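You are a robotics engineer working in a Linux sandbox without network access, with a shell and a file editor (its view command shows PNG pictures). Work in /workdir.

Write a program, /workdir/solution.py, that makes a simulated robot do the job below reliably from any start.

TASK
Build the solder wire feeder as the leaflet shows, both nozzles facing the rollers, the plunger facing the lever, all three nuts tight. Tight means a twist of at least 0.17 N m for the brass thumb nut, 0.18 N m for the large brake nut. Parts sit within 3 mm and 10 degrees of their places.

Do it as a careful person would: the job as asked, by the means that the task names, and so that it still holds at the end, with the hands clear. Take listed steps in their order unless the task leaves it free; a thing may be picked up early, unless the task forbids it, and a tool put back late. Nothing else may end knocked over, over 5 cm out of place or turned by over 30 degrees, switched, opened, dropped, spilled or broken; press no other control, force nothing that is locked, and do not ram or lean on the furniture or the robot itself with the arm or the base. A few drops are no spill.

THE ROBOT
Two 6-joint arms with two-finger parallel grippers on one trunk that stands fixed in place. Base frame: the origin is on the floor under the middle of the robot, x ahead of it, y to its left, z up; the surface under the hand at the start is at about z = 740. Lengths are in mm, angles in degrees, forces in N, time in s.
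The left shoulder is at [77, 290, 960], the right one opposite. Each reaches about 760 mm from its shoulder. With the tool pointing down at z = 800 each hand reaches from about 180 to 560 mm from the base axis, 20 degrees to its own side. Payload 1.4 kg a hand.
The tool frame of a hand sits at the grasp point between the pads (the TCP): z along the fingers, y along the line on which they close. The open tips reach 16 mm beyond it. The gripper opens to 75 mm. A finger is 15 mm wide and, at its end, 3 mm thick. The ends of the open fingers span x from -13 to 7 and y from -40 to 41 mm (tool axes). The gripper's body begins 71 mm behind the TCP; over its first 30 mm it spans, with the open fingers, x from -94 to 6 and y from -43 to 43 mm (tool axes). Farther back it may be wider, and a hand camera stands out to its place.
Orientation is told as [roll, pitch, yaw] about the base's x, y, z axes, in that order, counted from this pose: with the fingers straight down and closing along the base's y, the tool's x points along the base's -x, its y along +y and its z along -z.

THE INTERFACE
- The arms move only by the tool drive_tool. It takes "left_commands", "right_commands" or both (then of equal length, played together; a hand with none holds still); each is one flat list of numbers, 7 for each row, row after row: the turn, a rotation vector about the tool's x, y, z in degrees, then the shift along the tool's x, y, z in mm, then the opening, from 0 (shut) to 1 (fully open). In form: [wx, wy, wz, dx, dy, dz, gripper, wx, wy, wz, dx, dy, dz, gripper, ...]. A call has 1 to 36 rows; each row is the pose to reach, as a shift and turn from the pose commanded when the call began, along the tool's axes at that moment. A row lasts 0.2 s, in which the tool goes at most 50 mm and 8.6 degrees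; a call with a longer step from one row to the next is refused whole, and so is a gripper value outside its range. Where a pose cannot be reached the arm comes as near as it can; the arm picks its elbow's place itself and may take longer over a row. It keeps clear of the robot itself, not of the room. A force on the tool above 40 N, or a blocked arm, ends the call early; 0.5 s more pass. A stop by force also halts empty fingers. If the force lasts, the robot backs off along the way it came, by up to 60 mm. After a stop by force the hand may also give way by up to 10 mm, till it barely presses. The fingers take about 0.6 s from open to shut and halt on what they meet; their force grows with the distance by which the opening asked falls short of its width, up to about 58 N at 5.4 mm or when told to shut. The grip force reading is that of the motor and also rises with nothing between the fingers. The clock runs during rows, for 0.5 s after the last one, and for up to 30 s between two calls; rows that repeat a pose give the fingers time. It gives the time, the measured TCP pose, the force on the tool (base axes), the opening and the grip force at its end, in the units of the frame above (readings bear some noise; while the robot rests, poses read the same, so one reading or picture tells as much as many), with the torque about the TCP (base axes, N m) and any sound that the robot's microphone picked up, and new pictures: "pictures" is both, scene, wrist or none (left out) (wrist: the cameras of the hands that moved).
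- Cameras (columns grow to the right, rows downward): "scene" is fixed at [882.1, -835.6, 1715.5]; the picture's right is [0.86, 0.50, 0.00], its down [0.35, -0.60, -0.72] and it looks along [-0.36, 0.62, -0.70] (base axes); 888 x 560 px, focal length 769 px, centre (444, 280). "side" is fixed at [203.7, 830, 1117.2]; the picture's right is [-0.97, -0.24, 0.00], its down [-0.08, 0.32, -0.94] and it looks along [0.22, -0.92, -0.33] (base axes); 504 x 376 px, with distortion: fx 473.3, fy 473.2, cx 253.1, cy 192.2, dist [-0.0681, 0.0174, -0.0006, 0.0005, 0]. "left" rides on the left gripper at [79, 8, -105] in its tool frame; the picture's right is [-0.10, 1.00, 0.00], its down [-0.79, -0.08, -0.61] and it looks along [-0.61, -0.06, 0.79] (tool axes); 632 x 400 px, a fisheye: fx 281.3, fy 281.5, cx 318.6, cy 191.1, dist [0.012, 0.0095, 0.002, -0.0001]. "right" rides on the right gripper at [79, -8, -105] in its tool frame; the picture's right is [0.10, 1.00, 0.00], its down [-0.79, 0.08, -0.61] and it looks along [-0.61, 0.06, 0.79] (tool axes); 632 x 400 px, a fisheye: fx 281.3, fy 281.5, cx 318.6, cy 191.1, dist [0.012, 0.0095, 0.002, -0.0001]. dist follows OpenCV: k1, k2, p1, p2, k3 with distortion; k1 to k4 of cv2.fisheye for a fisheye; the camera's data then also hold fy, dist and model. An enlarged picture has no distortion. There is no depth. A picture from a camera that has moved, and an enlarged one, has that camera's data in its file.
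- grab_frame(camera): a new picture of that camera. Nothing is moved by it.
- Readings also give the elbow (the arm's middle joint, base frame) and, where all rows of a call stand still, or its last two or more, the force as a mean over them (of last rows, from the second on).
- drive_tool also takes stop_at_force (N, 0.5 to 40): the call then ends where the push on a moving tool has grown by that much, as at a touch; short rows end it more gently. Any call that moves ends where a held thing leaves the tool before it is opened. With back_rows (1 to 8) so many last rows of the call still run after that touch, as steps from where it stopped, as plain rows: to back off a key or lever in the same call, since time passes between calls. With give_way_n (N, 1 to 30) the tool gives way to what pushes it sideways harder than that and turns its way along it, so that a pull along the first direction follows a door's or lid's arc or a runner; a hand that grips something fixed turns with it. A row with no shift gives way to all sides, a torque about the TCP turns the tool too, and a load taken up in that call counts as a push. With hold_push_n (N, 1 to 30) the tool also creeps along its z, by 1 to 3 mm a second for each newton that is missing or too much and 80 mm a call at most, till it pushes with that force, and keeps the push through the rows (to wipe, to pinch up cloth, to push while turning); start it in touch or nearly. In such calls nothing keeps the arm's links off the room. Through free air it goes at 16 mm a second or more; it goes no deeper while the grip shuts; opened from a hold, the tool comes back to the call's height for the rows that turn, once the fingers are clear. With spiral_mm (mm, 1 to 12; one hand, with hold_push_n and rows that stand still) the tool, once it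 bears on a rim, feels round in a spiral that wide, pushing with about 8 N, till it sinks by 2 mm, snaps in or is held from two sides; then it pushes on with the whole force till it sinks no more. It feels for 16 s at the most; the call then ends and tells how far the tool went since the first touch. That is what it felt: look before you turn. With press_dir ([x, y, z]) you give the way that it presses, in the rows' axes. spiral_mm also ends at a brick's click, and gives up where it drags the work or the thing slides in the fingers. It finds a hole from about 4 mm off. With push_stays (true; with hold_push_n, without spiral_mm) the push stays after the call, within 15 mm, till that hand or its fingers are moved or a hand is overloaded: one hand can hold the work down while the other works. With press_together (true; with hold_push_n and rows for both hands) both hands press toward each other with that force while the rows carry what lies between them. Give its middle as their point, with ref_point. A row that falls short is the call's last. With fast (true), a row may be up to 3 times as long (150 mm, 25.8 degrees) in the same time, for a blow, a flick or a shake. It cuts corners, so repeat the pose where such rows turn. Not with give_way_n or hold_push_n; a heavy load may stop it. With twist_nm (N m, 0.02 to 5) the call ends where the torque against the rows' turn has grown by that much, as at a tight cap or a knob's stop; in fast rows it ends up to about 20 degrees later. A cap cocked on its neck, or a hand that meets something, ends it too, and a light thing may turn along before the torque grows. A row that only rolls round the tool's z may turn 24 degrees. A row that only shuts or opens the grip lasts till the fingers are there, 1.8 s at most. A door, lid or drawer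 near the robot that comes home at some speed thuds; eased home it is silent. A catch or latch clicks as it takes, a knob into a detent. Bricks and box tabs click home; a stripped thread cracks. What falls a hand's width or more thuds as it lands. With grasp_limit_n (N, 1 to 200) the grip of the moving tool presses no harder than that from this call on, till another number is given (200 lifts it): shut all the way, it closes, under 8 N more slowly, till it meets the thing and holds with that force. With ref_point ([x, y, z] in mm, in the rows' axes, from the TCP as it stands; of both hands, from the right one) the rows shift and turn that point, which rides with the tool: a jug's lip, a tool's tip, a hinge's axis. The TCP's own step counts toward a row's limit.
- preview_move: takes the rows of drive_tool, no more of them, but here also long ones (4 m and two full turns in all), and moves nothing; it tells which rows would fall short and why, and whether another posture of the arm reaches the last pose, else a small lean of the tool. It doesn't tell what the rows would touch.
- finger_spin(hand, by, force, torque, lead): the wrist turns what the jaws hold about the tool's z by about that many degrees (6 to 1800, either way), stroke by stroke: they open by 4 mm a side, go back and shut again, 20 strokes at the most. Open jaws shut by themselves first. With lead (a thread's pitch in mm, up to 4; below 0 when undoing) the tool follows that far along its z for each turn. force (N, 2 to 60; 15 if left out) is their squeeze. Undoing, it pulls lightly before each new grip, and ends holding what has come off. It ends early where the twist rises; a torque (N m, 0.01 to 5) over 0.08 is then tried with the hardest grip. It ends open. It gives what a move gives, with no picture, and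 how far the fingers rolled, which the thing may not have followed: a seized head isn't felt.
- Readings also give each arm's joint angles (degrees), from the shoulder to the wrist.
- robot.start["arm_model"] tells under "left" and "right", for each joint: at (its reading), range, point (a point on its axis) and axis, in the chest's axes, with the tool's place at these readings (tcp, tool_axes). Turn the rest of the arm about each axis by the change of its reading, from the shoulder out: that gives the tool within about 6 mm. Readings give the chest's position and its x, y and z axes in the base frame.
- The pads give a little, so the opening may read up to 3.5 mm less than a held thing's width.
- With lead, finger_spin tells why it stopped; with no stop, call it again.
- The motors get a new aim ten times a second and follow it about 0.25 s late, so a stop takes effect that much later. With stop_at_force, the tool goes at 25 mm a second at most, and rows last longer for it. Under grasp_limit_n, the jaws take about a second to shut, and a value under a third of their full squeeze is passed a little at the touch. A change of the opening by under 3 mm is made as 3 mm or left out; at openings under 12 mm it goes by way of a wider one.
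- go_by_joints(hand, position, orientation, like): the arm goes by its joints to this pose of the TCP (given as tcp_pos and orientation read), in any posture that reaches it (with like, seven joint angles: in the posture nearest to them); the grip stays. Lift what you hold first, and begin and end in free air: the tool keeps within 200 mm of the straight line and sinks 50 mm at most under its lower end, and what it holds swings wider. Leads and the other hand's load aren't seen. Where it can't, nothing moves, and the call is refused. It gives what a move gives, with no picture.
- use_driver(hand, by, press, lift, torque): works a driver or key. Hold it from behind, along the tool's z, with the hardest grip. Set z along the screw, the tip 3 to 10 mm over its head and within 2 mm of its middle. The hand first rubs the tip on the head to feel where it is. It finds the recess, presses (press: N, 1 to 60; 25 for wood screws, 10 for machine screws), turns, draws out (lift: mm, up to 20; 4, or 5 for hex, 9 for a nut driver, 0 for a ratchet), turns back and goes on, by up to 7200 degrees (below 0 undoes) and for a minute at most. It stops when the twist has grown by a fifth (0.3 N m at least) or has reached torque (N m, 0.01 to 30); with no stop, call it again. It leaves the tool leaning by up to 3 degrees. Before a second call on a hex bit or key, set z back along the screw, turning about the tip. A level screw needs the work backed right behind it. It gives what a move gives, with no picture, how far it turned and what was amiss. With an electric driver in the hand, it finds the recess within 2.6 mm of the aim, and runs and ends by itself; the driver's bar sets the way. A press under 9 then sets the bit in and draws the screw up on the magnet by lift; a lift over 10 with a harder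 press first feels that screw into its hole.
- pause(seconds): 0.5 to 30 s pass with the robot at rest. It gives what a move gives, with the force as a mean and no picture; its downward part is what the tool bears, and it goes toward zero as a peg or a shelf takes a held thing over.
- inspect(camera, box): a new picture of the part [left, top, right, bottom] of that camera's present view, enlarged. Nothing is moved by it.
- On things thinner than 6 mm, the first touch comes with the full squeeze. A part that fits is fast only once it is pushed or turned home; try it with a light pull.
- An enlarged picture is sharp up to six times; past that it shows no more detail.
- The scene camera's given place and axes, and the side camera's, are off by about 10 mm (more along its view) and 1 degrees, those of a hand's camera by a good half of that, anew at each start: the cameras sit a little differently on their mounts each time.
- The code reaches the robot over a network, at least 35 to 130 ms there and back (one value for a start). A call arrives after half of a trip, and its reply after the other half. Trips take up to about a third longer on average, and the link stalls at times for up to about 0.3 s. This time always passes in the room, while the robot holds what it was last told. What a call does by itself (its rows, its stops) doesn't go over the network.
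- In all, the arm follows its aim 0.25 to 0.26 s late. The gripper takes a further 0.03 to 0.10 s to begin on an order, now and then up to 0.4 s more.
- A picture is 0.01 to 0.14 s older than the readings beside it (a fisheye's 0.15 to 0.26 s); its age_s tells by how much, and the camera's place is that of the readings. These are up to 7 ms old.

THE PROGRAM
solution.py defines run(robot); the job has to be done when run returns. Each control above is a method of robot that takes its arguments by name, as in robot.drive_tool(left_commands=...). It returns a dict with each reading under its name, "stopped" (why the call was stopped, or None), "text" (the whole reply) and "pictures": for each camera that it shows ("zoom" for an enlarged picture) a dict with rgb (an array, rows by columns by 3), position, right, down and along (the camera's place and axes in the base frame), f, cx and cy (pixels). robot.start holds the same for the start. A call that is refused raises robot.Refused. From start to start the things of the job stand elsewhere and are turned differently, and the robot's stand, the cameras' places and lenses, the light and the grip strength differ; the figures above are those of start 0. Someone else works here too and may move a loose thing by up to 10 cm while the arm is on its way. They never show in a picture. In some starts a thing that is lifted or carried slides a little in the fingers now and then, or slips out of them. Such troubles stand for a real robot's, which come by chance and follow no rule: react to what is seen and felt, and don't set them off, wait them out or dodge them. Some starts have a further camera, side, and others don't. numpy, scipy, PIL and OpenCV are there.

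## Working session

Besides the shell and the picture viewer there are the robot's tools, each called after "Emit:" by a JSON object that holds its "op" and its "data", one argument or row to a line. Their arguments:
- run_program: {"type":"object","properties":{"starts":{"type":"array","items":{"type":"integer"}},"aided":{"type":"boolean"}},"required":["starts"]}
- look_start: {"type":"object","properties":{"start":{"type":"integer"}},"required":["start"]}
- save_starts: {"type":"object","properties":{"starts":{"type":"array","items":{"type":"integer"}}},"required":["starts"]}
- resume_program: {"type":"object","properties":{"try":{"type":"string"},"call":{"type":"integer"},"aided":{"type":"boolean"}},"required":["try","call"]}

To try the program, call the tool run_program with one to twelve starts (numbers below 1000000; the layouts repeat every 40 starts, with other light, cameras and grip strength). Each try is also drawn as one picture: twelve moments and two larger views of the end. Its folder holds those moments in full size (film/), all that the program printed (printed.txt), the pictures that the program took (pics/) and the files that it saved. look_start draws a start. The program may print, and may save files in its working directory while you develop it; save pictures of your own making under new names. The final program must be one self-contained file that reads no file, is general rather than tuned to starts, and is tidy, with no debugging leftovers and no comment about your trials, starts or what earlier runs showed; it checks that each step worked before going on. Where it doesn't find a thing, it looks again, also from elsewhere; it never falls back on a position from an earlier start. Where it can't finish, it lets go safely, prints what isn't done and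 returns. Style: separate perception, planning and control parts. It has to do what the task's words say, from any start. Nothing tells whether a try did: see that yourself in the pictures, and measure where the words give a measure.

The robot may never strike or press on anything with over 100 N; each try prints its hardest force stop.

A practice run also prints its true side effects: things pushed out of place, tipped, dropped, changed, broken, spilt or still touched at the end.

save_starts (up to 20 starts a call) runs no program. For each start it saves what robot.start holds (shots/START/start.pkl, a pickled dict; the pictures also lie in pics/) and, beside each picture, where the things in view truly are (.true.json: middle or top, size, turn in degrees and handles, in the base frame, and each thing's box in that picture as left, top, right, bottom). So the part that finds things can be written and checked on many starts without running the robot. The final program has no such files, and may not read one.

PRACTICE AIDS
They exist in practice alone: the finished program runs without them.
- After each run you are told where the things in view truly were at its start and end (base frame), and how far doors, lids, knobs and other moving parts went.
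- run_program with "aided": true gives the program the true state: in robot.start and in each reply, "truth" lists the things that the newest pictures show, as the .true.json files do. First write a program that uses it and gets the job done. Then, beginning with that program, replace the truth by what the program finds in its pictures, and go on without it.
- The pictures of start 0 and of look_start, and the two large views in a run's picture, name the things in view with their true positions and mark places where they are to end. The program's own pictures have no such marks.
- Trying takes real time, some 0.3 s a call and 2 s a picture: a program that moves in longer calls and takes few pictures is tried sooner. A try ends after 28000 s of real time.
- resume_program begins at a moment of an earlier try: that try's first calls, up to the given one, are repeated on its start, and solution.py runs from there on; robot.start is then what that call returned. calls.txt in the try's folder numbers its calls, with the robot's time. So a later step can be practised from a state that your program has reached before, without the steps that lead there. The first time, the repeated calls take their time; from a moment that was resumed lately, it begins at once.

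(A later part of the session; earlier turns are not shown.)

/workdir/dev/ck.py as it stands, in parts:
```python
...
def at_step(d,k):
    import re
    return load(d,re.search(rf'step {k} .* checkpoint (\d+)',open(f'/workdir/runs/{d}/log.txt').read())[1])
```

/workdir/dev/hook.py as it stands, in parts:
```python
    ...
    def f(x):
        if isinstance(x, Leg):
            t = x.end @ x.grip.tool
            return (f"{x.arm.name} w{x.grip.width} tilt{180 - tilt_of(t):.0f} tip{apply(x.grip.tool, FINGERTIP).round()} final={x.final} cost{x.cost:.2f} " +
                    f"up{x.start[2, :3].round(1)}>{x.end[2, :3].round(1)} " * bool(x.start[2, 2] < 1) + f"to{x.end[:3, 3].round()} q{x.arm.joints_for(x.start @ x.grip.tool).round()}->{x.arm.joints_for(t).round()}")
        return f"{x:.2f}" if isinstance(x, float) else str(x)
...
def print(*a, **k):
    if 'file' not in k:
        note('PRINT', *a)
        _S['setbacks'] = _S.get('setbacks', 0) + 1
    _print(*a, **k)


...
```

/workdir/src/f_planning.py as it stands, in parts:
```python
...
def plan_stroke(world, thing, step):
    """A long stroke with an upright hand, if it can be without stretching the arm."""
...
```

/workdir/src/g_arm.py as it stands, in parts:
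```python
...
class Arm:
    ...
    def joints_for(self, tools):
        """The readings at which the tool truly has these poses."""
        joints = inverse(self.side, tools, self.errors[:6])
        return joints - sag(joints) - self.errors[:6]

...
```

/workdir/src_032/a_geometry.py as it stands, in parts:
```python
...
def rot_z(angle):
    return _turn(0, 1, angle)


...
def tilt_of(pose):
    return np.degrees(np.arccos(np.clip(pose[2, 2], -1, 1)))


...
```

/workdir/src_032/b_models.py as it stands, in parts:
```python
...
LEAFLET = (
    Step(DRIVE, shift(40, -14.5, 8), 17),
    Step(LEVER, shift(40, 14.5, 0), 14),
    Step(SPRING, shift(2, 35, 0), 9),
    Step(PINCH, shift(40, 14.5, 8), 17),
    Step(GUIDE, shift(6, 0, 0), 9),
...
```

Emit:
{"op": "run_program", "data": {
  "starts": [321,322,323,328,330,333,334,335,336,337,338,358]
}}

```text
start 321: the program ran to its end; ended at 1575 s after 813 calls; force stops 0; side effects: none; picture: runs/034_start321/film.png
truly, at the start (base frame, mm): feeder housing middle [343.0, 85.0, 787.0], turned 169.0 degrees; drive roller middle [410.0, -190.0, 751.0], turned -60.0 degrees; pinch lever middle [528.0, -162.0, 756.0], turned -60.0 degrees; pinch roller middle [440.0, -242.0, 751.0], turned -60.0 degrees; spring block middle [584.0, -263.0, 754.0], turned -60.0 degrees; wire guide middle [467.0, -163.0, 755.0], turned 30.0 degrees; wire guide middle [502.0, -224.0, 755.0], turned 30.0 degrees; spacer sleeve middle [470.0, -294.0, 757.0], turned -60.0 degrees; spacer sleeve middle [493.0, -333.0, 757.0], turned -60.0 degrees; amber roller cover middle [595.0, 34.0, 754.0], turned -113.0 degrees; brake disc middle [499.0, 365.0, 748.0], turned -96.0 degrees; small solder spool middle [605.0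, 422.0, 760.0], turned -96.0 degrees; pressure collar middle [492.0, 295.0, 749.0], turned -96.0 degrees; brass thumb nut middle [597.0, 340.0, 751.0], turned 84.0 degrees; brass thumb nut middle [591.0, 280.0, 751.0], turned 84.0 degrees; large brake nut middle [506.0, 435.0, 751.0], turned 84.0 degrees
truly, at the end (base frame, mm): feeder housing middle [343.0, 84.0, 787.0], turned 169.0 degrees; drive roller middle [306.0, 106.0, 789.0], turned -11.0 degrees; pinch lever middle [301.0, 78.0, 786.0], turned -11.0 degrees; pinch roller middle [301.0, 78.0, 789.0], turned 8.0 degrees; spring block middle [335.0, 53.0, 784.0], turned 169.0 degrees; wire guide middle [332.0, 86.0, 785.0], turned 169.0 degrees; wire guide middle [275.0, 98.0, 785.0], turned -11.0 degrees; spacer sleeve middle [236.0, 87.0, 787.0], turned -1.0 degrees; spacer sleeve middle [370.0, 97.0, 787.0], turned -1.0 degrees; amber roller cover middle [302.0, 93.0, 803.0], turned 169.0 degrees; brake disc middle [425.0, 48.0, 778.0], turned -145.0 degrees; small solder spool middle [425.0, 47.0, 799.0], turned -141.0 degrees; pressure collar middle [425.0, 48.0, 820.0], turned -136.0 degrees; brass thumb nut middle [235.0, 87.0, 813.0], turned 3.0 degrees; brass thumb nut middle [370.0, 97.0, 813.0], turned 12.0 degrees; large brake nut middle [425.0, 48.0, 832.0], turned 9.0 degrees
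Setback: the drive roller does not lie as expected.
Setback: the spring block does not lie as expected.
Setback: the spool is not where it was.
The feeder is built and its three nuts are tight.

start 322: the program ran to its end; ended at 1516 s after 769 calls; force stops 0; side effects: none; picture: runs/034_start322/film.png
truly, at the start (base frame, mm): feeder housing middle [506.0, -28.0, 787.0], turned 67.0 degrees; drive roller middle [424.0, -256.0, 751.0], turned -107.0 degrees; pinch lever middle [525.0, -323.0, 756.0], turned -107.0 degrees; pinch roller middle [407.0, -313.0, 751.0], turned -107.0 degrees; spring block middle [489.0, -432.0, 754.0], turned -107.0 degrees; wire guide middle [483.0, -279.0, 755.0], turned -17.0 degrees; wire guide middle [462.0, -346.0, 755.0], turned -17.0 degrees; spacer sleeve middle [389.0, -370.0, 757.0], turned -107.0 degrees; spacer sleeve middle [376.0, -413.0, 757.0], turned -107.0 degrees; amber roller cover middle [671.0, -69.0, 754.0], turned -85.0 degrees; brake disc middle [517.0, 322.0, 748.0], turned -92.0 degrees; small solder spool middle [619.0, 386.0, 760.0], turned -92.0 degrees; pressure collar middle [514.0, 252.0, 749.0], turned -92.0 degrees; brass thumb nut middle [616.0, 303.0, 751.0], turned 88.0 degrees; brass thumb nut middle [613.0, 243.0, 751.0], turned 88.0 degrees; large brake nut middle [520.0, 392.0, 751.0], turned 88.0 degrees
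truly, at the end (base frame, mm): feeder housing middle [504.0, -27.0, 787.0], turned 68.0 degrees; drive roller middle [533.0, 5.0, 789.0], turned -112.0 degrees; pinch lever middle [506.0, 16.0, 786.0], turned -112.0 degrees; pinch roller middle [507.0, 16.0, 789.0], turned -109.0 degrees; spring block middle [475.0, -13.0, 784.0], turned 69.0 degrees; wire guide middle [530.0, 37.0, 785.0], turned -112.0 degrees; wire guide middle [508.0, -17.0, 785.0], turned 68.0 degrees; spacer sleeve middle [527.0, 78.0, 787.0], turned -70.0 degrees; spacer sleeve middle [512.0, -56.0, 787.0], turned -61.0 degrees; amber roller cover middle [519.0, 12.0, 803.0], turned -112.0 degrees; brake disc middle [452.0, -101.0, 778.0], turned -136.0 degrees; small solder spool middle [452.0, -101.0, 799.0], turned -146.0 degrees; pressure collar middle [452.0, -101.0, 820.0], turned -126.0 degrees; brass thumb nut middle [512.0, -56.0, 813.0], turned 16.0 degrees; brass thumb nut middle [527.0, 78.0, 813.0], turned 30.0 degrees; large brake nut middle [453.0, -101.0, 832.0], turned 10.0 degrees
Setback: the wire guide is not where it was.
The feeder is built and its three nuts are tight.

start 323: the program ran to its end; ended at 1346 s after 705 calls; force stops 0; side effects: none; picture: runs/034_start323/film.png
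truly, at the start (base frame, mm): feeder housing middle [451.0, 15.0, 787.0], turned 109.0 degrees; drive roller middle [381.0, -234.0, 751.0], turned -77.0 degrees; pinch lever middle [501.0, -242.0, 756.0], turned -77.0 degrees; pinch roller middle [394.0, -293.0, 751.0], turned -77.0 degrees; spring block middle [525.0, -355.0, 754.0], turned -77.0 degrees; wire guide middle [443.0, -225.0, 755.0], turned 13.0 degrees; wire guide middle [459.0, -293.0, 755.0], turned 13.0 degrees; spacer sleeve middle [408.0, -351.0, 757.0], turned -77.0 degrees; spacer sleeve middle [418.0, -395.0, 757.0], turned -77.0 degrees; amber roller cover middle [625.0, -51.0, 754.0], turned -92.0 degrees; brake disc middle [505.0, 397.0, 748.0], turned -115.0 degrees; small solder spool middle [624.0, 416.0, 760.0], turned -115.0 degrees; pressure collar middle [475.0, 333.0, 749.0], turned -115.0 degrees; brass thumb nut middle [589.0, 341.0, 751.0], turned 65.0 degrees; brass thumb nut middle [563.0, 286.0, 751.0], turned 65.0 degrees; large brake nut middle [535.0, 460.0, 751.0], turned 65.0 degrees
truly, at the end (base frame, mm): feeder housing middle [451.0, 15.0, 787.0], turned 109.0 degrees; drive roller middle [453.0, 57.0, 789.0], turned -71.0 degrees; pinch lever middle [425.0, 48.0, 786.0], turned -71.0 degrees; pinch roller middle [425.0, 47.0, 789.0], turned -42.0 degrees; spring block middle [420.0, 6.0, 784.0], turned 109.0 degrees; wire guide middle [430.0, 80.0, 785.0], turned -71.0 degrees; wire guide middle [448.0, 25.0, 785.0], turned 109.0 degrees; spacer sleeve middle [401.0, 110.0, 787.0], turned -19.0 degrees; spacer sleeve middle [476.0, -2.0, 787.0], turned -27.0 degrees; amber roller cover middle [439.0, 53.0, 803.0], turned -71.0 degrees; brake disc middle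 [461.0, -75.0, 778.0], turned -167.0 degrees; small solder spool middle [461.0, -75.0, 799.0], turned -177.0 degrees; pressure collar middle [461.0, -75.0, 820.0], turned -165.0 degrees; brass thumb nut middle [476.0, -2.0, 813.0], turned -9.0 degrees; brass thumb nut middle [400.0, 109.0, 813.0], turned 14.0 degrees; large brake nut middle [461.0, -75.0, 832.0], turned -25.0 degrees
The feeder is built and its three nuts are tight.

start 328: the program ran to its end; ended at 1363 s after 735 calls; force stops 0; side effects: none; picture: runs/034_start328/film.png
truly, at the start (base frame, mm): feeder housing middle [410.0, -8.0, 787.0], turned -30.0 degrees; drive roller middle [530.0, -212.0, 751.0], turned -74.0 degrees; pinch lever middle [651.0, -214.0, 756.0], turned -74.0 degrees; pinch roller middle [546.0, -270.0, 751.0], turned -74.0 degrees; spring block middle [680.0, -325.0, 754.0], turned -74.0 degrees; wire guide middle [592.0, -199.0, 755.0], turned 16.0 degrees; wire guide middle [611.0, -267.0, 755.0], turned 16.0 degrees; spacer sleeve middle [562.0, -327.0, 757.0], turned -74.0 degrees; spacer sleeve middle [575.0, -371.0, 757.0], turned -74.0 degrees; amber roller cover middle [660.0, -4.0, 754.0], turned -102.0 degrees; brake disc middle [434.0, 362.0, 748.0], turned -124.0 degrees; small solder spool middle [555.0, 362.0, 760.0], turned -124.0 degrees; pressure collar middle [395.0, 304.0, 749.0], turned -124.0 degrees; brass thumb nut middle [509.0, 294.0, 751.0], turned 56.0 degrees; brass thumb nut middle [476.0, 244.0, 751.0], turned 56.0 degrees; large brake nut middle [473.0, 420.0, 751.0], turned 56.0 degrees
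truly, at the end (base frame, mm): feeder housing middle [410.0, -8.0, 787.0], turned -31.0 degrees; drive roller middle [437.0, -41.0, 789.0], turned -30.0 degrees; pinch lever middle [451.0, -16.0, 786.0], turned -30.0 degrees; pinch roller middle [450.0, -16.0, 789.0], turned -35.0 degrees; spring block middle [428.0, 19.0, 784.0], turned -30.0 degrees; wire guide middle [419.0, -14.0, 785.0], turned -30.0 degrees; wire guide middle [469.0, -43.0, 785.0], turned 149.0 degrees; spacer sleeve middle [510.0, -47.0, 787.0], turned -44.0 degrees; spacer sleeve middle [379.0, -11.0, 787.0], turned -24.0 degrees; amber roller cover middle [445.0, -29.0, 803.0], turned 149.0 degrees; brake disc middle [344.0, 54.0, 778.0], turned -174.0 degrees; small solder spool middle [343.0, 54.0, 799.0], turned -173.0 degrees; pressure collar middle [344.0, 53.0, 820.0], turned -165.0 degrees; brass thumb nut middle [380.0, -11.0, 813.0], turned -13.0 degrees; brass thumb nut middle [510.0, -47.0, 813.0], turned -6.0 degrees; large brake nut middle [344.0, 54.0, 832.0], turned -29.0 degrees
The feeder is built and its three nuts are tight.

start 330: the program ran to its end; ended at 1212 s after 742 calls; force stops 0; side effects: none; picture: runs/034_start330/film.png
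truly, at the start (base frame, mm): feeder housing middle [296.0, 114.0, 787.0], turned -174.0 degrees; drive roller middle [337.0, -45.0, 751.0], turned -105.0 degrees; pinch lever middle [440.0, -109.0, 756.0], turned -105.0 degrees; pinch roller middle [321.0, -103.0, 751.0], turned -105.0 degrees; spring block middle [408.0, -220.0, 754.0], turned -105.0 degrees; wire guide middle [397.0, -66.0, 755.0], turned -15.0 degrees; wire guide middle [378.0, -134.0, 755.0], turned -15.0 degrees; spacer sleeve middle [306.0, -161.0, 757.0], turned -105.0 degrees; spacer sleeve middle [294.0, -205.0, 757.0], turned -105.0 degrees; amber roller cover middle [568.0, 89.0, 754.0], turned -99.0 degrees; brake disc middle [372.0, 375.0, 748.0], turned -102.0 degrees; small solder spool middle [484.0, 420.0, 760.0], turned -102.0 degrees; pressure collar middle [357.0, 306.0, 749.0], turned -102.0 degrees; brass thumb nut middle [466.0, 339.0, 751.0], turned 78.0 degrees; brass thumb nut middle [453.0, 280.0, 751.0], turned 78.0 degrees; large brake nut middle [387.0, 443.0, 751.0], turned 78.0 degrees
truly, at the end (base frame, mm): feeder housing middle [296.0, 114.0, 787.0], turned -174.0 degrees; drive roller middle [255.0, 124.0, 789.0], turned -84.0 degrees; pinch lever middle [258.0, 96.0, 786.0], turned 6.0 degrees; pinch roller middle [258.0, 96.0, 789.0], turned -109.0 degrees; spring block middle [297.0, 81.0, 784.0], turned -174.0 degrees; wire guide middle [285.0, 112.0, 785.0], turned -174.0 degrees; wire guide middle [227.0, 107.0, 785.0], turned 6.0 degrees; spacer sleeve middle [192.0, 85.0, 787.0], turned -41.0 degrees; spacer sleeve middle [318.0, 134.0, 787.0], turned -70.0 degrees; amber roller cover middle [256.0, 110.0, 803.0], turned -175.0 degrees; brake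 disc middle [386.0, 102.0, 778.0], turned -158.0 degrees; small solder spool middle [386.0, 102.0, 799.0], turned -156.0 degrees; pressure collar middle [386.0, 102.0, 820.0], turned -136.0 degrees; brass thumb nut middle [192.0, 85.0, 813.0], turned -12.0 degrees; brass thumb nut middle [318.0, 134.0, 813.0], turned 14.0 degrees; large brake nut middle [385.0, 102.0, 832.0], turned -10.0 degrees
The feeder is built and its three nuts are tight.

start 333: the program ran to its end; ended at 1174 s after 694 calls; force stops 0; side effects: none; picture: runs/034_start333/film.png
truly, at the start (base frame, mm): feeder housing middle [334.0, -68.0, 787.0], turned 26.0 degrees; drive roller middle [360.0, -281.0, 751.0], turned -104.0 degrees; pinch lever middle [464.0, -344.0, 756.0], turned -104.0 degrees; pinch roller middle [345.0, -339.0, 751.0], turned -104.0 degrees; spring block middle [433.0, -455.0, 754.0], turned -104.0 degrees; wire guide middle [420.0, -302.0, 755.0], turned -14.0 degrees; wire guide middle [402.0, -369.0, 755.0], turned -14.0 degrees; spacer sleeve middle [330.0, -397.0, 757.0], turned -104.0 degrees; spacer sleeve middle [319.0, -441.0, 757.0], turned -104.0 degrees; amber roller cover middle [581.0, -175.0, 754.0], turned -98.0 degrees; brake disc middle [304.0, 211.0, 748.0], turned -65.0 degrees; small solder spool middle [365.0, 315.0, 760.0], turned -65.0 degrees; pressure collar middle [334.0, 148.0, 749.0], turned -65.0 degrees; brass thumb nut middle [401.0, 240.0, 751.0], turned 115.0 degrees; brass thumb nut middle [426.0, 186.0, 751.0], turned 115.0 degrees; large brake nut middle [274.0, 274.0, 751.0], turned 115.0 degrees
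truly, at the end (base frame, mm): feeder housing middle [333.0, -68.0, 787.0], turned 27.0 degrees; drive roller middle [375.0, -64.0, 789.0], turned -63.0 degrees; pinch lever middle [363.0, -37.0, 786.0], turned 27.0 degrees; pinch roller middle [363.0, -37.0, 789.0], turned 1.0 degrees; spring block middle [321.0, -39.0, 784.0], turned 27.0 degrees; wire guide middle [395.0, -38.0, 785.0], turned -153.0 degrees; wire guide middle [343.0, -64.0, 785.0], turned 27.0 degrees; spacer sleeve middle [420.0, -5.0, 787.0], turned -46.0 degrees; spacer sleeve middle [320.0, -95.0, 787.0], turned -37.0 degrees; amber roller cover middle [370.0, -49.0, 803.0], turned -153.0 degrees; brake disc middle [246.0, -90.0, 778.0], turned -117.0 degrees; small solder spool middle [247.0, -91.0, 799.0], turned -138.0 degrees; pressure collar middle [246.0, -91.0, 820.0], turned -108.0 degrees; brass thumb nut middle [320.0, -95.0, 813.0], turned 32.0 degrees; brass thumb nut middle [420.0, -4.0, 813.0], turned 63.0 degrees; large brake nut middle [246.0, -90.0, 832.0], turned 67.0 degrees
Setback: the wire guide does not lie as expected.
The feeder is built and its three nuts are tight.

start 334: the program ran to its end; ended at 1149 s after 653 calls; force stops 0; side effects: none; picture: runs/034_start334/film.png
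truly, at the start (base frame, mm): feeder housing middle [358.0, -58.0, 787.0], turned 124.0 degrees; drive roller middle [395.0, -288.0, 751.0], turned -108.0 degrees; pinch lever middle [494.0, -357.0, 756.0], turned -108.0 degrees; pinch roller middle [376.0, -345.0, 751.0], turned -108.0 degrees; spring block middle [457.0, -466.0, 754.0], turned -108.0 degrees; wire guide middle [453.0, -313.0, 755.0], turned -18.0 degrees; wire guide middle [432.0, -379.0, 755.0], turned -18.0 degrees; spacer sleeve middle [358.0, -403.0, 757.0], turned -108.0 degrees; spacer sleeve middle [344.0, -445.0, 757.0], turned -108.0 degrees; amber roller cover middle [564.0, -126.0, 754.0], turned -96.0 degrees; brake disc middle [506.0, 266.0, 748.0], turned -97.0 degrees; small solder spool middle [614.0, 321.0, 760.0], turned -97.0 degrees; pressure collar middle [497.0, 197.0, 749.0], turned -97.0 degrees; brass thumb nut middle [603.0, 238.0, 751.0], turned 83.0 degrees; brass thumb nut middle [595.0, 179.0, 751.0], turned 83.0 degrees; large brake nut middle [515.0, 335.0, 751.0], turned 83.0 degrees
truly, at the end (base frame, mm): feeder housing middle [358.0, -58.0, 787.0], turned 124.0 degrees; drive roller middle [347.0, -17.0, 789.0], turned -55.0 degrees; pinch lever middle [324.0, -33.0, 786.0], turned -55.0 degrees; pinch roller middle [323.0, -33.0, 789.0], turned -64.0 degrees; spring block middle [330.0, -75.0, 784.0], turned 124.0 degrees; wire guide middle [319.0, -1.0, 785.0], turned -55.0 degrees; wire guide middle [351.0, -49.0, 785.0], turned 124.0 degrees; spacer sleeve middle [284.0, 19.0, 787.0], turned -33.0 degrees; spacer sleeve middle [387.0, -69.0, 787.0], turned -50.0 degrees; amber roller cover middle [335.0, -25.0, 803.0], turned -56.0 degrees; brake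 disc middle [392.0, -142.0, 778.0], turned -151.0 degrees; small solder spool middle [392.0, -143.0, 799.0], turned -149.0 degrees; pressure collar middle [392.0, -143.0, 820.0], turned -141.0 degrees; brass thumb nut middle [283.0, 19.0, 813.0], turned 11.0 degrees; brass thumb nut middle [387.0, -68.0, 813.0], turned 17.0 degrees; large brake nut middle [392.0, -142.0, 832.0], turned -26.0 degrees
The feeder is built and its three nuts are tight.

start 335: the program ran to its end; ended at 1085 s after 663 calls; force stops 0; side effects: none; picture: runs/034_start335/film.png
truly, at the start (base frame, mm): feeder housing middle [372.0, 17.0, 787.0], turned -31.0 degrees; drive roller middle [318.0, -217.0, 751.0], turned -106.0 degrees; pinch lever middle [420.0, -282.0, 756.0], turned -106.0 degrees; pinch roller middle [302.0, -274.0, 751.0], turned -106.0 degrees; spring block middle [386.0, -392.0, 754.0], turned -106.0 degrees; wire guide middle [378.0, -239.0, 755.0], turned -16.0 degrees; wire guide middle [358.0, -306.0, 755.0], turned -16.0 degrees; spacer sleeve middle [285.0, -332.0, 757.0], turned -106.0 degrees; spacer sleeve middle [273.0, -375.0, 757.0], turned -106.0 degrees; amber roller cover middle [563.0, -44.0, 754.0], turned -80.0 degrees; brake disc middle [343.0, 347.0, 748.0], turned -114.0 degrees; small solder spool middle [462.0, 369.0, 760.0], turned -114.0 degrees; pressure collar middle [315.0, 283.0, 749.0], turned -114.0 degrees; brass thumb nut middle [429.0, 293.0, 751.0], turned 66.0 degrees; brass thumb nut middle [405.0, 238.0, 751.0], turned 66.0 degrees; large brake nut middle [371.0, 411.0, 751.0], turned 66.0 degrees
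truly, at the end (base frame, mm): feeder housing middle [371.0, 17.0, 787.0], turned -31.0 degrees; drive roller middle [398.0, -16.0, 789.0], turned -121.0 degrees; pinch lever middle [413.0, 9.0, 786.0], turned -31.0 degrees; pinch roller middle [413.0, 9.0, 789.0], turned -76.0 degrees; spring block middle [390.0, 44.0, 784.0], turned -31.0 degrees; wire guide middle [381.0, 11.0, 785.0], turned -31.0 degrees; wire guide middle [430.0, -19.0, 785.0], turned 149.0 degrees; spacer sleeve middle [472.0, -23.0, 787.0], turned -39.0 degrees; spacer sleeve middle [342.0, 14.0, 787.0], turned -16.0 degrees; amber roller cover middle [406.0, -5.0, 803.0], turned -31.0 degrees; brake disc middle [307.0, 79.0, 778.0], turned -164.0 degrees; small solder spool middle [306.0, 79.0, 799.0], turned -163.0 degrees; pressure collar middle [306.0, 79.0, 820.0], turned -154.0 degrees; brass thumb nut middle [342.0, 14.0, 813.0], turned -15.0 degrees; brass thumb nut middle [471.0, -23.0, 813.0], turned 7.0 degrees; large brake nut middle [306.0, 79.0, 832.0], turned -18.0 degrees
The feeder is built and its three nuts are tight.

start 336: the program ran to its end; ended at 1369 s after 702 calls; force stops 0; side effects: none; picture: runs/034_start336/film.png
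truly, at the start (base frame, mm): feeder housing middle [447.0, -33.0, 787.0], turned 147.0 degrees; drive roller middle [535.0, -221.0, 751.0], turned -114.0 degrees; pinch lever middle [627.0, -300.0, 756.0], turned -114.0 degrees; pinch roller middle [511.0, -276.0, 751.0], turned -114.0 degrees; spring block middle [578.0, -405.0, 754.0], turned -114.0 degrees; wire guide middle [591.0, -252.0, 755.0], turned -24.0 degrees; wire guide middle [562.0, -316.0, 755.0], turned -24.0 degrees; spacer sleeve middle [486.0, -331.0, 757.0], turned -114.0 degrees; spacer sleeve middle [468.0, -372.0, 757.0], turned -114.0 degrees; amber roller cover middle [663.0, -12.0, 754.0], turned -83.0 degrees; brake disc middle [444.0, 229.0, 748.0], turned -80.0 degrees; small solder spool middle [530.0, 314.0, 760.0], turned -80.0 degrees; pressure collar middle [456.0, 161.0, 749.0], turned -80.0 degrees; brass thumb nut middle [545.0, 233.0, 751.0], turned 100.0 degrees; brass thumb nut middle [556.0, 174.0, 751.0], turned 100.0 degrees; large brake nut middle [431.0, 298.0, 751.0], turned 100.0 degrees
truly, at the end (base frame, mm): feeder housing middle [447.0, -33.0, 787.0], turned 147.0 degrees; drive roller middle [421.0, 0.0, 789.0], turned -123.0 degrees; pinch lever middle [406.0, -23.0, 786.0], turned -32.0 degrees; pinch roller middle [405.0, -23.0, 789.0], turned -67.0 degrees; spring block middle [428.0, -59.0, 784.0], turned 147.0 degrees; wire guide middle [389.0, 4.0, 785.0], turned -34.0 degrees; wire guide middle [437.0, -27.0, 785.0], turned 148.0 degrees; spacer sleeve middle [477.0, -31.0, 787.0], turned -77.0 degrees; spacer sleeve middle [348.0, 9.0, 787.0], turned -57.0 degrees; amber roller cover middle [413.0, -11.0, 803.0], turned -33.0 degrees; brake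 disc middle [511.0, -98.0, 778.0], turned -71.0 degrees; small solder spool middle [511.0, -98.0, 799.0], turned -122.0 degrees; pressure collar middle [510.0, -98.0, 820.0], turned -104.0 degrees; brass thumb nut middle [477.0, -31.0, 813.0], turned 38.0 degrees; brass thumb nut middle [348.0, 9.0, 813.0], turned 42.0 degrees; large brake nut middle [510.0, -97.0, 832.0], turned 28.0 degrees
Setback: the drive roller did not come up in the fingers.
The feeder is built and its three nuts are tight.

start 337: the program ran to its end; ended at 1296 s after 731 calls; force stops 0; side effects: none; picture: runs/034_start337/film.png
truly, at the start (base frame, mm): feeder housing middle [474.0, 30.0, 787.0], turned -74.0 degrees; drive roller middle [575.0, -215.0, 751.0], turned -92.0 degrees; pinch lever middle [689.0, -255.0, 756.0], turned -92.0 degrees; pinch roller middle [572.0, -275.0, 751.0], turned -92.0 degrees; spring block middle [682.0, -370.0, 754.0], turned -92.0 degrees; wire guide middle [637.0, -223.0, 755.0], turned -2.0 degrees; wire guide middle [634.0, -293.0, 755.0], turned -2.0 degrees; spacer sleeve middle [570.0, -335.0, 757.0], turned -92.0 degrees; spacer sleeve middle [568.0, -380.0, 757.0], turned -92.0 degrees; amber roller cover middle [637.0, 2.0, 754.0], turned -78.0 degrees; brake disc middle [421.0, 343.0, 748.0], turned -103.0 degrees; small solder spool middle [533.0, 388.0, 760.0], turned -103.0 degrees; pressure collar middle [405.0, 275.0, 749.0], turned -103.0 degrees; brass thumb nut middle [515.0, 307.0, 751.0], turned 77.0 degrees; brass thumb nut middle [502.0, 248.0, 751.0], turned 77.0 degrees; large brake nut middle [436.0, 411.0, 751.0], turned 77.0 degrees
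truly, at the end (base frame, mm): feeder housing middle [475.0, 31.0, 787.0], turned -74.0 degrees; drive roller middle [472.0, -11.0, 789.0], turned -74.0 degrees; pinch lever middle [500.0, -3.0, 786.0], turned -74.0 degrees; pinch roller middle [500.0, -3.0, 789.0], turned -76.0 degrees; spring block middle [507.0, 38.0, 784.0], turned -74.0 degrees; wire guide middle [494.0, -36.0, 785.0], turned 107.0 degrees; wire guide middle [478.0, 20.0, 785.0], turned -74.0 degrees; spacer sleeve middle [451.0, 49.0, 787.0], turned -47.0 degrees; spacer sleeve middle [522.0, -67.0, 787.0], turned -47.0 degrees; amber roller cover middle [487.0, -9.0, 803.0], turned -74.0 degrees; brake disc middle [470.0, 121.0, 778.0], turned -137.0 degrees; small solder spool middle [469.0, 121.0, 799.0], turned -141.0 degrees; pressure collar middle [470.0, 120.0, 820.0], turned -127.0 degrees; brass thumb nut middle [451.0, 49.0, 813.0], turned 14.0 degrees; brass thumb nut middle [522.0, -66.0, 813.0], turned 9.0 degrees; large brake nut middle [469.0, 121.0, 832.0], turned 9.0 degrees
Setback: the fingers have lost the brass nut.
The feeder is built and its three nuts are tight.

start 338: the program ran to its end; ended at 1403 s after 801 calls; force stops 0; side effects: none; picture: runs/034_start338/film.png
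truly, at the start (base frame, mm): feeder housing middle [419.0, 123.0, 787.0], turned 143.0 degrees; drive roller middle [375.0, -133.0, 751.0], turned -89.0 degrees; pinch lever middle [491.0, -165.0, 756.0], turned -89.0 degrees; pinch roller middle [376.0, -193.0, 751.0], turned -89.0 degrees; spring block middle [492.0, -280.0, 754.0], turned -89.0 degrees; wire guide middle [438.0, -136.0, 755.0], turned 1.0 degrees; wire guide middle [439.0, -206.0, 755.0], turned 1.0 degrees; spacer sleeve middle [378.0, -253.0, 757.0], turned -89.0 degrees; spacer sleeve middle [379.0, -298.0, 757.0], turned -89.0 degrees; amber roller cover middle [605.0, 58.0, 754.0], turned -85.0 degrees; brake disc middle [456.0, 400.0, 748.0], turned -79.0 degrees; small solder spool middle [541.0, 486.0, 760.0], turned -79.0 degrees; pressure collar middle [469.0, 331.0, 749.0], turned -79.0 degrees; brass thumb nut middle [557.0, 404.0, 751.0], turned 101.0 degrees; brass thumb nut middle [568.0, 345.0, 751.0], turned 101.0 degrees; large brake nut middle [443.0, 469.0, 751.0], turned 101.0 degrees
truly, at the end (base frame, mm): feeder housing middle [419.0, 122.0, 787.0], turned 143.0 degrees; drive roller middle [395.0, 157.0, 789.0], turned -36.0 degrees; pinch lever middle [378.0, 134.0, 786.0], turned -37.0 degrees; pinch roller middle [377.0, 134.0, 789.0], turned -51.0 degrees; spring block middle [398.0, 97.0, 784.0], turned 143.0 degrees; wire guide middle [409.0, 128.0, 785.0], turned 143.0 degrees; wire guide middle [363.0, 163.0, 785.0], turned -37.0 degrees; spacer sleeve middle [449.0, 122.0, 787.0], turned -57.0 degrees; spacer sleeve middle [323.0, 170.0, 787.0], turned -25.0 degrees; amber roller cover middle [386.0, 145.0, 803.0], turned -37.0 degrees; brake disc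 middle [478.0, 52.0, 778.0], turned -125.0 degrees; small solder spool middle [478.0, 52.0, 799.0], turned -136.0 degrees; pressure collar middle [477.0, 53.0, 820.0], turned -116.0 degrees; brass thumb nut middle [449.0, 122.0, 813.0], turned 33.0 degrees; brass thumb nut middle [323.0, 170.0, 813.0], turned 45.0 degrees; large brake nut middle [477.0, 53.0, 832.0], turned 14.0 degrees
Setback: the wire guide has slipped.
The feeder is built and its three nuts are tight.

start 358: the program ran to its end; ended at 1339 s after 726 calls; force stops 0; side effects: none; picture: runs/034_start358/film.png
truly, at the start (base frame, mm): feeder housing middle [438.0, -154.0, 787.0], turned -132.0 degrees; drive roller middle [387.0, -415.0, 751.0], turned -63.0 degrees; pinch lever middle [506.0, -393.0, 756.0], turned -63.0 degrees; pinch roller middle [414.0, -468.0, 751.0], turned -63.0 degrees; spring block middle [557.0, -496.0, 754.0], turned -63.0 degrees; wire guide middle [445.0, -390.0, 755.0], turned 27.0 degrees; wire guide middle [477.0, -453.0, 755.0], turned 27.0 degrees; spacer sleeve middle [442.0, -522.0, 757.0], turned -63.0 degrees; spacer sleeve middle [463.0, -561.0, 757.0], turned -63.0 degrees; amber roller cover middle [650.0, -98.0, 754.0], turned -79.0 degrees; brake disc middle [380.0, 174.0, 748.0], turned -105.0 degrees; small solder spool middle [494.0, 214.0, 760.0], turned -105.0 degrees; pressure collar middle [362.0, 106.0, 749.0], turned -105.0 degrees; brass thumb nut middle [473.0, 134.0, 751.0], turned 75.0 degrees; brass thumb nut middle [458.0, 76.0, 751.0], turned 75.0 degrees; large brake nut middle [398.0, 242.0, 751.0], turned 75.0 degrees
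truly, at the end (base frame, mm): feeder housing middle [437.0, -154.0, 787.0], turned -132.0 degrees; drive roller middle [400.0, -173.0, 789.0], turned -42.0 degrees; pinch lever middle [422.0, -193.0, 786.0], turned -132.0 degrees; pinch roller middle [422.0, -193.0, 789.0], turned -62.0 degrees; spring block middle [460.0, -177.0, 784.0], turned -132.0 degrees; wire guide middle [430.0, -162.0, 785.0], turned -132.0 degrees; wire guide middle [391.0, -205.0, 785.0], turned 48.0 degrees; spacer sleeve middle [380.0, -244.0, 787.0], turned -27.0 degrees; spacer sleeve middle [440.0, -124.0, 787.0], turned -12.0 degrees; amber roller cover middle [410.0, -185.0, 803.0], turned -132.0 degrees; brake disc middle [512.0, -102.0, 778.0], turned -159.0 degrees; small solder spool middle [512.0, -101.0, 799.0], turned -138.0 degrees; pressure collar middle [511.0, -101.0, 820.0], turned -137.0 degrees; brass thumb nut middle [440.0, -124.0, 813.0], turned 13.0 degrees; brass thumb nut middle [379.0, -244.0, 813.0], turned 14.0 degrees; large brake nut middle [511.0, -102.0, 832.0], turned 20.0 degrees
The feeder is built and its three nuts are tight.
```

```bash
cd /workdir; for s in 337 336 338; do n=$(grep -n "PRINT Setback" runs/034_start$s/log.txt | head -1 | cut -d: -f1); echo == $s; sed -n "$((n-5)),$((n+9))p" runs/034_start$s/log.txt | cut -c1-190; done; grep -n "LEVER" src/b_models.py | cut -c1-200; grep "LEVER" runs/034_start335/log.txt | head -12
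```

```text
== 337
[463 751s 1509r]     fit#207 sight_seated BRASS_NUT s=0.97 n=230
[463 751s 1509r] seated [-0.97 -0.05  6.38  0.19  0.07  0.  ] eye [-130.35  -16.13  111.93]
[463 751s 1509r] stroke right 220 10.00
[468 770s 1526r]     fit#208 sight_housing BASE10 s=0.88 n=544
[474 783s 1553r] turned 218.70 6.38 False [-0.09  0.06  0.06] 0.00 [-4.05 -3.58  5.36]
[474 783s 1553r] PRINT Setback: the fingers have lost the brass nut.
[477 787s 1561r]     fit#209 sight_housing BASE10 s=0.00 n=0
[477 787s 1561r]     fit#210 sight_housing BASE10 s=0.00 n=0
[481 801s 1576r]     fit#211 sight_housing BASE10 s=0.86 n=477
[482 801s 1579r]     fit#212 sight_seated BRASS_NUT s=1.00 n=235
[482 801s 1579r] seated [ 0.26 -0.1   5.91  0.09  0.14  0.  ] eye [-152.44  -97.27  140.75]
[482 801s 1579r] stroke right 140 20.00
[487 818s 1595r]     fit#213 sight_housing BASE10 s=0.84 n=594
[491 828s 1614r] turned 138.10 5.91 False [0.07 0.07 0.11] 24.00 [-1.88  0.29 -1.75]
[496 842s 1639r] turned 138.24 5.53 False [-0.1   0.2   0.08] 23.60 [-2.67  0.62 -1.29]
== 336
[57 131s 228r] reached [-1.34  0.49  0.18  0.19 -0.19 -0.18]
[58 131s 232r]     fit#45 sight DRIVE s=0.96 n=383
[58 131s 232r] seen [-0.87 -0.53 -0.21  0.23 -0.19  0.04]
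[59 133s 234r] closed [-0.87 -0.53 -0.21  0.23 -0.19  0.04] 26.90 [-4.5 -0.3  2.9]
[60 135s 237r]   TEXT drive_tool stopped in row 6 (right hand): the held thing left the tool; the commanded pose is now the measured one
[60 135s 237r] PRINT Setback: the drive roller did not come up in the fingers.
[64 142s 257r]     fit#46 identify DRIVE s=0.84 n=92
[65 142s 268r]     fit#47 identify DRIVE s=0.82 n=283
[65 142s 268r] found drive roller [ 529.98 -227.27  743.16] [-0. -0.  1.] 0.82 283 364
[67 157s 274r]     fit#48 sight DRIVE s=0.88 n=369
[67 157s 274r] leg right w28 tilt10 tip[0. 0. 3.] final=True cost2.02 to[418.  -0. 782.] q[ 10.  57.  68.  44.  84. -28.]->[40. 52. 70. 47. 91. 10.]
[69 163s 282r]     fit#49 sight DRIVE s=0.94 n=388
[71 167s 285r] reached [-0.1  -0.16 -0.68 -0.01  0.13  0.3 ]
[72 167s 288r]     fit#50 sight DRIVE s=0.95 n=379
[72 167s 289r] seen [ 0.24 -0.11 -1.25  0.03  0.13  0.52]
== 338
[225 381s 746r] seen [ 0.66 -0.27 -0.66 -0.23 -0.02 -0.68]
[226 383s 748r] closed [ 0.66 -0.27 -0.66 -0.23 -0.02 -0.68] 11.00 [-1.7  2.9  2.2]
[228 384s 751r]     fit#114 sight_held GUIDE s=0.89 n=154
[228 384s 751r] grasp [ 0.43 -0.01  0.96 -0.03  0.65  0.63]
[229 386s 753r]   TEXT drive_tool stopped in row 5 (left hand): the held thing left the tool; the commanded pose is now the measured one
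[229 386s 753r] PRINT Setback: the wire guide has slipped.
[233 394s 764r]     faces back -5.20
[233 394s 765r]     fit#115 identify GUIDE s=0.67 n=41
[233 394s 765r]     fit#116 identify GUIDE s=0.72 n=41
[234 394s 770r]     faces back -27.60
[234 394s 770r]     fit#117 identify GUIDE s=0.75 n=149
[234 394s 770r]     fit#118 identify GUIDE s=0.87 n=147
[234 394s 771r] found wire guide [241.09 -84.98 747.89] [-0. -1.  0.] 0.87 147 178
[236 402s 776r]     fit#119 sight GUIDE s=0.95 n=204
[236 402s 778r] leg right w22 tilt64 tip[ 1.  1. 11.] final=False cost8.44 up[ 0. -1.  0.]>[-0.8  0.   0.6] to[322. -16. 748.] q[43. 60. 81. 69. 81.  3.]->[ 56.  43. 155. -84. 102. -38.]
88:LEVER = Kind("pinch lever", Shape(
139:    Step(LEVER, shift(40, 14.5, 0), 14),
[44 91s 181r]     fit#31 identify LEVER s=0.95 n=121
[45 91s 184r]     fit#32 identify LEVER s=0.98 n=424
[86 160s 323r]     fit#60 sight LEVER s=0.99 n=429
[89 164s 329r]     fit#61 sight LEVER s=0.97 n=418
[92 167s 337r]     fit#62 sight_held LEVER s=0.99 n=374
[95 174s 353r]     fit#64 sight_held LEVER s=0.99 n=371
[98 176s 363r]     fit#66 sight_held LEVER s=0.99 n=374
[103 181s 376r]     fit#68 sight_held LEVER s=0.98 n=352
[106 183s 388r]     fit#70 sight_held LEVER s=0.96 n=305
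[111 188s 398r]     fit#72 sight_seated LEVER s=0.95 n=407
```

```bash
cd /workdir; sed -n 86,92p src/b_models.py; grep -n "def free_turn" -A22 src/f_planning.py; grep -n "GRIPS" -B22 -A10 src/f_planning.py | sed -n 1,75p; dev/L 034 337 490 570 150 | grep -v fit#; cd dev; python3 fv.py 3 0.55 034_start335 c86 c111 034_start337 208
```

```text
    Mark(square(3.85, 14), weight=2), *beneath(square(3.85, 0))),
    14, 90, (ANY_HUE, (0, 0.3), (0.15, 1)), around(9), falls=(ON_RIM, ON_RIM @ rot_z(45)))
LEVER = Kind("pinch lever", Shape(
    Solid(block((-49.85, 49.85), (-6.8, 6.8), (0.2, 7.85))), Solid(turned([(3, 8), (3, 22), (1.5, 25.2)])),
    Mark(circle(3.6, 8, -41)), Mark(circle(3.6, 8, 41)), *beneath(circle(3.6, 0.1, -41), circle(3.6, 0.1, 41))),
    8, 180, ((15, 60), (0.3, 1), (0.3, 1)), around(5), ((-41, 0, 0), (41, 0, 0)), (rot_x(90),))
PINCH = Kind("pinch roller", ring(13.5, 14, 8, 3.3), 14, 0, (ANY_HUE, (0, 0.5), (0, 0.55)), around(11), falls=(ON_RIM,))
314:def free_turn(arm, terrain, pose, tool, opening, least_elbow=0):
315-    """For each 5 degrees of a clockwise turn from a pose: how much farther the hand can go on from there."""
316-    poses = pose @ rot_z(-np.arange(0, 360, 5))
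317-    free = np.isfinite(posture_cost(arm, terrain, poses @ tool, opening))
318-    free &= (arm.room_at(poses @ tool) > 5) & (arm.joints_for(poses @ tool)[:, 2] > least_elbow)
319-    return poses, 5 * np.array([max(np.roll(free, -k).argmin() - 1, 0) for k in range(len(free))])
320-
321-
322-def plan_stroke(world, thing, step):
323-    """A long stroke with an upright hand, if it can be without stretching the arm."""
324-    terrain, seat, strokes = Terrain(world, thing), world.pose(world.housing) @ step.seat, []
325-    for arm, grip in itertools.product(world.arms, GRIPS[thing.kind]):
326-        for least_elbow, worth in ((STRETCHED, 1), (STRETCHED - 8, 0.7), (0, 0.4)):
327-            poses, spans = free_turn(arm, terrain, seat, grip.tool, grip.width + 12, least_elbow)
328-            worth = worth * spans.max() / (1 + grip.cost) - norm((arm.tool - seat)[:3, 3]) / 30
329-            if spans.max() >= 20:
330-                strokes.append(Stroke(arm, grip, poses[spans.argmax()], spans.max(), worth))
331-    return max(strokes, key=lambda stroke: stroke.worth, default=None)
332-
333-
334-def swing(side, start, goal):
335-    """Tool poses, one a row, along an arc about the shoulder; the arm gathers speed and eases out."""
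336-    def coordinates(tool):
107-
108-
109-def grips(width, tip, yaws=(0,), x=0.0, roll=0.0, cost=0.0):
110-    """Grips of one width, the fingertips at a height on the part, with every tilt of the hand."""
111-    return [Grip(rot_z(yaw) @ shift(x, 0, tip + 4.6 * abs(np.sin(np.radians(tilt)))) @ rot_x(roll) @ pointing(0, tilt)
112-                 @ shift(*-FINGERTIP), width, cost + ((tilt - 8) / 36) ** 2) for yaw in yaws for tilt in TILTS]
113-
114-
115-def turning_grips(width, height, axes=np.eye(4)):
116-    """Grips from all round a line through a part: the y of axes, at a height.
117-
118-    Near the table the hand tilts by less than a quarter turn, so a part is let go with a lean and settles by itself.
119-    """
120-    def tool(side, angle):
121-        return shift(z=height) @ axes @ pointing(side, angle) @ shift(*-FINGERTIP) @ shift(z=1.2)
122-
123-    return [Grip(tool(side, face + tilt), width, 1 + abs(lean) / 12, tool(side, face + tilt + lean))
124-            for side in (0, 180) for face in range(0, 360, 90)
125-            for tilt, lean in ((0, 0), (22, 0), (-33, -12), (45, 12))]
126-
127-
128-# Height of the fingertips' middle on the cover, roll about its length, cost.
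129:COVER_GRIPS = [(-4, 0, 0), (0.8, 0, 0.5)] + [
130-    (tip, side * roll, cost) for side in (1, -1)
131-    for tip, roll, cost in ((-4.6, 6, 0.3), (-4.6, 11, 0.9), (-1.2, 6, 1.5), (-3.7, 11, 1.7), (-6.3, 16, 2))]
132:GRIPS = {
133-    DRIVE: grips(28, 2.5, range(0, 90, 15)),
134-    LEVER: grips(13.6, 2) + grips(6, 10.5, range(0, 180, 15), cost=0.5),
135-    SPRING: grips(14, 10.5, (0, 180)) + grips(22, 10.5, (90, 270), cost=0.1),
136-    PINCH: grips(27, 2.5),
137-    GUIDE: grips(12, 10.5, (0, 180)) + grips(12, 13, (0, 180), cost=0.1) + grips(12, 15, (0, 180), cost=0.2),
138-    SLEEVE: grips(15, 11),
139:    COVER: [grip for x in (0, -20, -68) for tip, roll, cost in COVER_GRIPS
140-            for grip in grips(56, tip, x=x, roll=roll, cost=cost - x / 120)],
141-    BRASS_NUT: grips(25, 5),
142-    DISC: grips(40, 2),
143-    SPOOL: grips(52, 18),
144-    COLLAR: grips(22, 2),
145-    BRAKE_NUT: grips(34, 5),
146-}
147:TURNING_GRIPS = {
148-    DRIVE: turning_grips(28, 7) + turning_grips(28, 7, rot_z(45)) + turning_grips(14, 7, rot_x(90)),
149-    LEVER: turning_grips(6, 15, rot_z(90)),
150-    SPRING: turning_grips(14, 14) + turning_grips(22, 10, rot_z(90)) + turning_grips(20, 10, rot_x(90)),
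151-    GUIDE: turning_grips(12, 11) + turning_grips(22, 11, rot_x(90)),
152-    COVER: [],
153:    **{kind: turning_grips(GRIPS[kind][0].width, height) + turning_grips(kind.top, kind.top / 2, rot_x(90))[::16]
154-       for kind, height in ((PINCH, 7), (SLEEVE, 13.5), (BRASS_NUT, 9.5), (DISC, 5.5), (SPOOL, 27), (COLLAR, 5.5),
155-                            (BRAKE_NUT, 9.5))},
156-}
157-
158-
159-def posture_cost(arm, terrain, tools, opening):
160-    """How awkward each tool pose is, with the way straight up from it; infinite where it cannot be had."""
161-    costs, steep = np.full(len(tools), np.inf), tools[:, 2, 2] < -0.55
162-    tools, lifted = tools[steep], tools[steep]
163-    lifted[:, 2, 3] = np.maximum(tools[:, 2, 3] + 30, (tools[:, 2, 3] > DECK + 10) * (DECK + 88))
--
198-
199-
200-@dataclass(eq=False)
201-class Leg:
202-    """One carry of a part. Of the part's like poses, start and end are those that suit the grip."""
203-    arm: "Arm"
204-    grip: Grip
205-    start: np.ndarray
206-    end: np.ndarray
207-    opening: float              # of the jaws on their way down to the part
208-    final: bool
209-    cost: float
210-
211-
212-def widest_opening(terrain, tool, width):
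213-    """How wide the jaws can open round a part and still be clear of its neighbours."""
214-    return width + next((room for room in (20, 16) if terrain.hand_cost(tool[None], width + 1.4 * room)[0] < 9), 13)
[491] turned 138.10 5.91 False [0.07 0.07 0.11] 24.00 [-1.88 0.29 -1.75]
[496] turned 138.24 5.53 False [-0.1 0.2 0.08] 23.60 [-2.67 0.62 -1.29]
[500] turned 138.07 5.14 False [0.02 0.16 0.06] 24.00 [-2.29 0.12 -0.29]
[504] turned 138.25 4.76 False [0.03 0.08 0.05] 23.60 [-2.29 0.6 -0.54]
[508] turned 138.30 4.37 False [-0.02 0.14 0.02] 23.60 [-1.96 0.35 -0.32]
[512] turned 138.77 3.99 False [ 0.02 -0.01 0.04] 24.00 [-2.72 0.5 -3.51]
[516] turned 138.20 3.60 False [0.07 0. 0.05] 23.80 [-2.48 0.5 -2.23]
[520] turned 138.09 3.22 False [0.01 0.16 0.05] 23.60 [-1.78 0.16 -0.31]
[524] turned 139.04 2.84 False [-0.01 0.09 0.05] 24.00 [-1.99 -0.22 -2. ]
[528] turned 139.02 2.45 False [ 0.04 -0.06 0.04] 23.60 [-2.05 0.17 -1.81]
[532] turned 138.31 2.06 False [-0.05 0.08 0.07] 23.80 [-2.03 -0.19 -0.59]
[536] turned 139.05 1.68 False [-0.1 0.11 0.09] 24.00 [-1.39 -0.64 -0.04]
[540] turned 138.87 1.29 False [-0.06 0.14 0.04] 23.60 [-2.63 0.58 -2.62]
[544] turned 138.05 0.91 False [0. 0.17 0.07] 24.00 [-1.62 -0.32 -1.8 ]
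[548] turned 138.08 0.53 False [0.06 0.09 0.05] 24.00 [-2.01 0.19 -0.71]
[552] TEXT drive_tool stop 5 (right hand): the torque grew by the amount asked; 
[552] turned 27.66 0.14 True [ 0.02 -0.1 -0.16] 23.50 [-1.67 -0.31 0.13]
[556] tighten 9.00 [ 0.15 -0.06 0.38] [5.2 0.9 0.9] 23.30
[557] tighten 12.00 [0.01 0.03 0.38] [5. 1.3 0.4] 23.30
[558] tighten 15.00 [0.07 0.11 0.45] [5.5 1. 2.4] 23.30
[559] tighten 18.00 [0.17 0.11 0.48] [6. 0.9 0. ] 23.30
[559] turned 15.60 0.06 False [0.17 0.11 0.48] 23.30 [-1.32 -0.05 0.08]
[563] seated [ 0.08 -0.04 0.2 0.2 -0.08 0. ] eye [101.43 -50.24 119.25]
[563] ===== step 11 brake disc checkpoint 563
[563] leg left w40 tilt10 tip[0. 0. 3.] final=True cost2.00 to[468. 108. 774.] q[ -7. 37. 108. 26. 90. 4.]->[23. 49. 77. 45. 89. -0.]
[568] reached [-0.27 0.29 -0.52 0. 0.1 -0.04]
[569] seen [-0.02 -0.09 -0.79 0. 0.1 -0.04]
[570] closed [-0.02 -0.09 -0.79 0. 0.1 -0.04] 38.40 [ 0.8 -0.5 2.2]
```

View /workdir/dev/m.png

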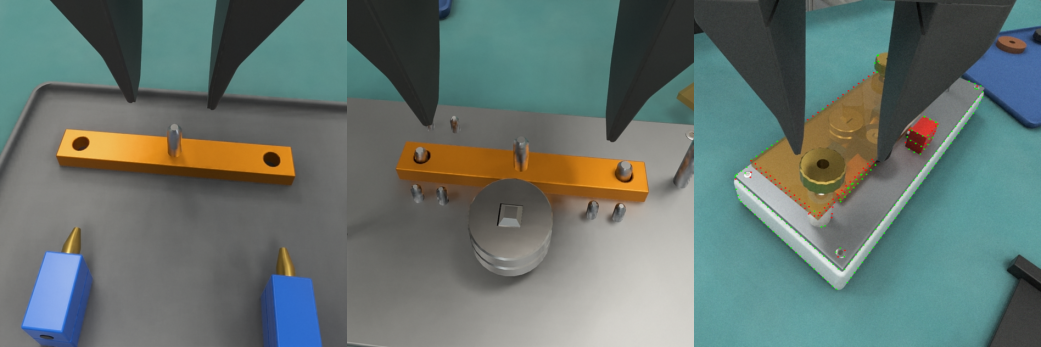

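```bash
cd /workdir/dev; cat ck.py | head -30; cat > t2.py <<'E'
from ck import *
import glob
for d in sorted(glob.glob('/workdir/runs/0[23][924]_start*')):
    d=d.split('/')[-1]
    if d[:3] not in ('029','032','034'): continue
    out=[]
    for k in (9,10,14):
        try: f=at_step(d,k)
        except Exception as e: continue
        w=f.world; step=LEAFLET[k]; thing=next(p for p in w.parts if p.kind is step.kind and not p.done); thing.seat=step.seat
        s=plan_stroke(w,thing,step)
        q=s.arm.joints_for(s.start@rot_z(-np.arange(0,s.span+1,5))@s.grip.tool)[:,2]
        if q.min()<52 or s.span<150: out.append(f'{k}: {s.arm.name} span {s.span} tilt {180-tilt_of(s.grip.tool):.0f} elbow {q.min():.0f}..{q.max():.0f}')
    if out: print(d,' | '.join(out))
E
python3 t2.py
```

```text
from common import *
import types
def load(d,call=None):
    src=open('/workdir/dev/hook.py').read(); g=globals(); g['_pickle']=pickle; g['_S']={}
    exec(src[src.index('def _load'):src.index('_fit = Fitter')],g)
    return _load(types.SimpleNamespace(start={}),f'/workdir/runs/{d}/ck{call}.pkl')
def at_step(d,k):
    import re
    return load(d,re.search(rf'step {k} .* checkpoint (\d+)',open(f'/workdir/runs/{d}/log.txt').read())[1])
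029_start239 10: right span 135 tilt 30 elbow 52..83
029_start262 14: left span 120 tilt 30 elbow 53..77
029_start263 10: right span 135 tilt 30 elbow 52..83
032_start266 10: left span 130 tilt 30 elbow 54..82
032_start268 14: left span 145 tilt 20 elbow 53..70
032_start272 14: right span 220 tilt 10 elbow 49..49
032_start274 14: left span 90 tilt 0 elbow 63..87
032_start275 10: right span 130 tilt 30 elbow 56..83
032_start279 10: right span 130 tilt 30 elbow 55..83
032_start287 9: left span 120 tilt 20 elbow 54..67 | 10: left span 105 tilt 38 elbow 53..81
032_start301 14: left span 100 tilt 38 elbow 53..78
032_start303 10: right span 135 tilt 30 elbow 53..83
034_start322 9: right span 125 tilt 20 elbow 52..67 | 10: left span 125 tilt 30 elbow 56..81
034_start323 9: right span 135 tilt 30 elbow 54..84
034_start328 10: right span 140 tilt 30 elbow 54..84
034_start330 10: left span 90 tilt 10 elbow 113..137
034_start336 14: right span 220 tilt 10 elbow 52..52
034_start337 10: right span 145 tilt 20 elbow 53..71
034_start358 14: right span 135 tilt 20 elbow 52..69
```

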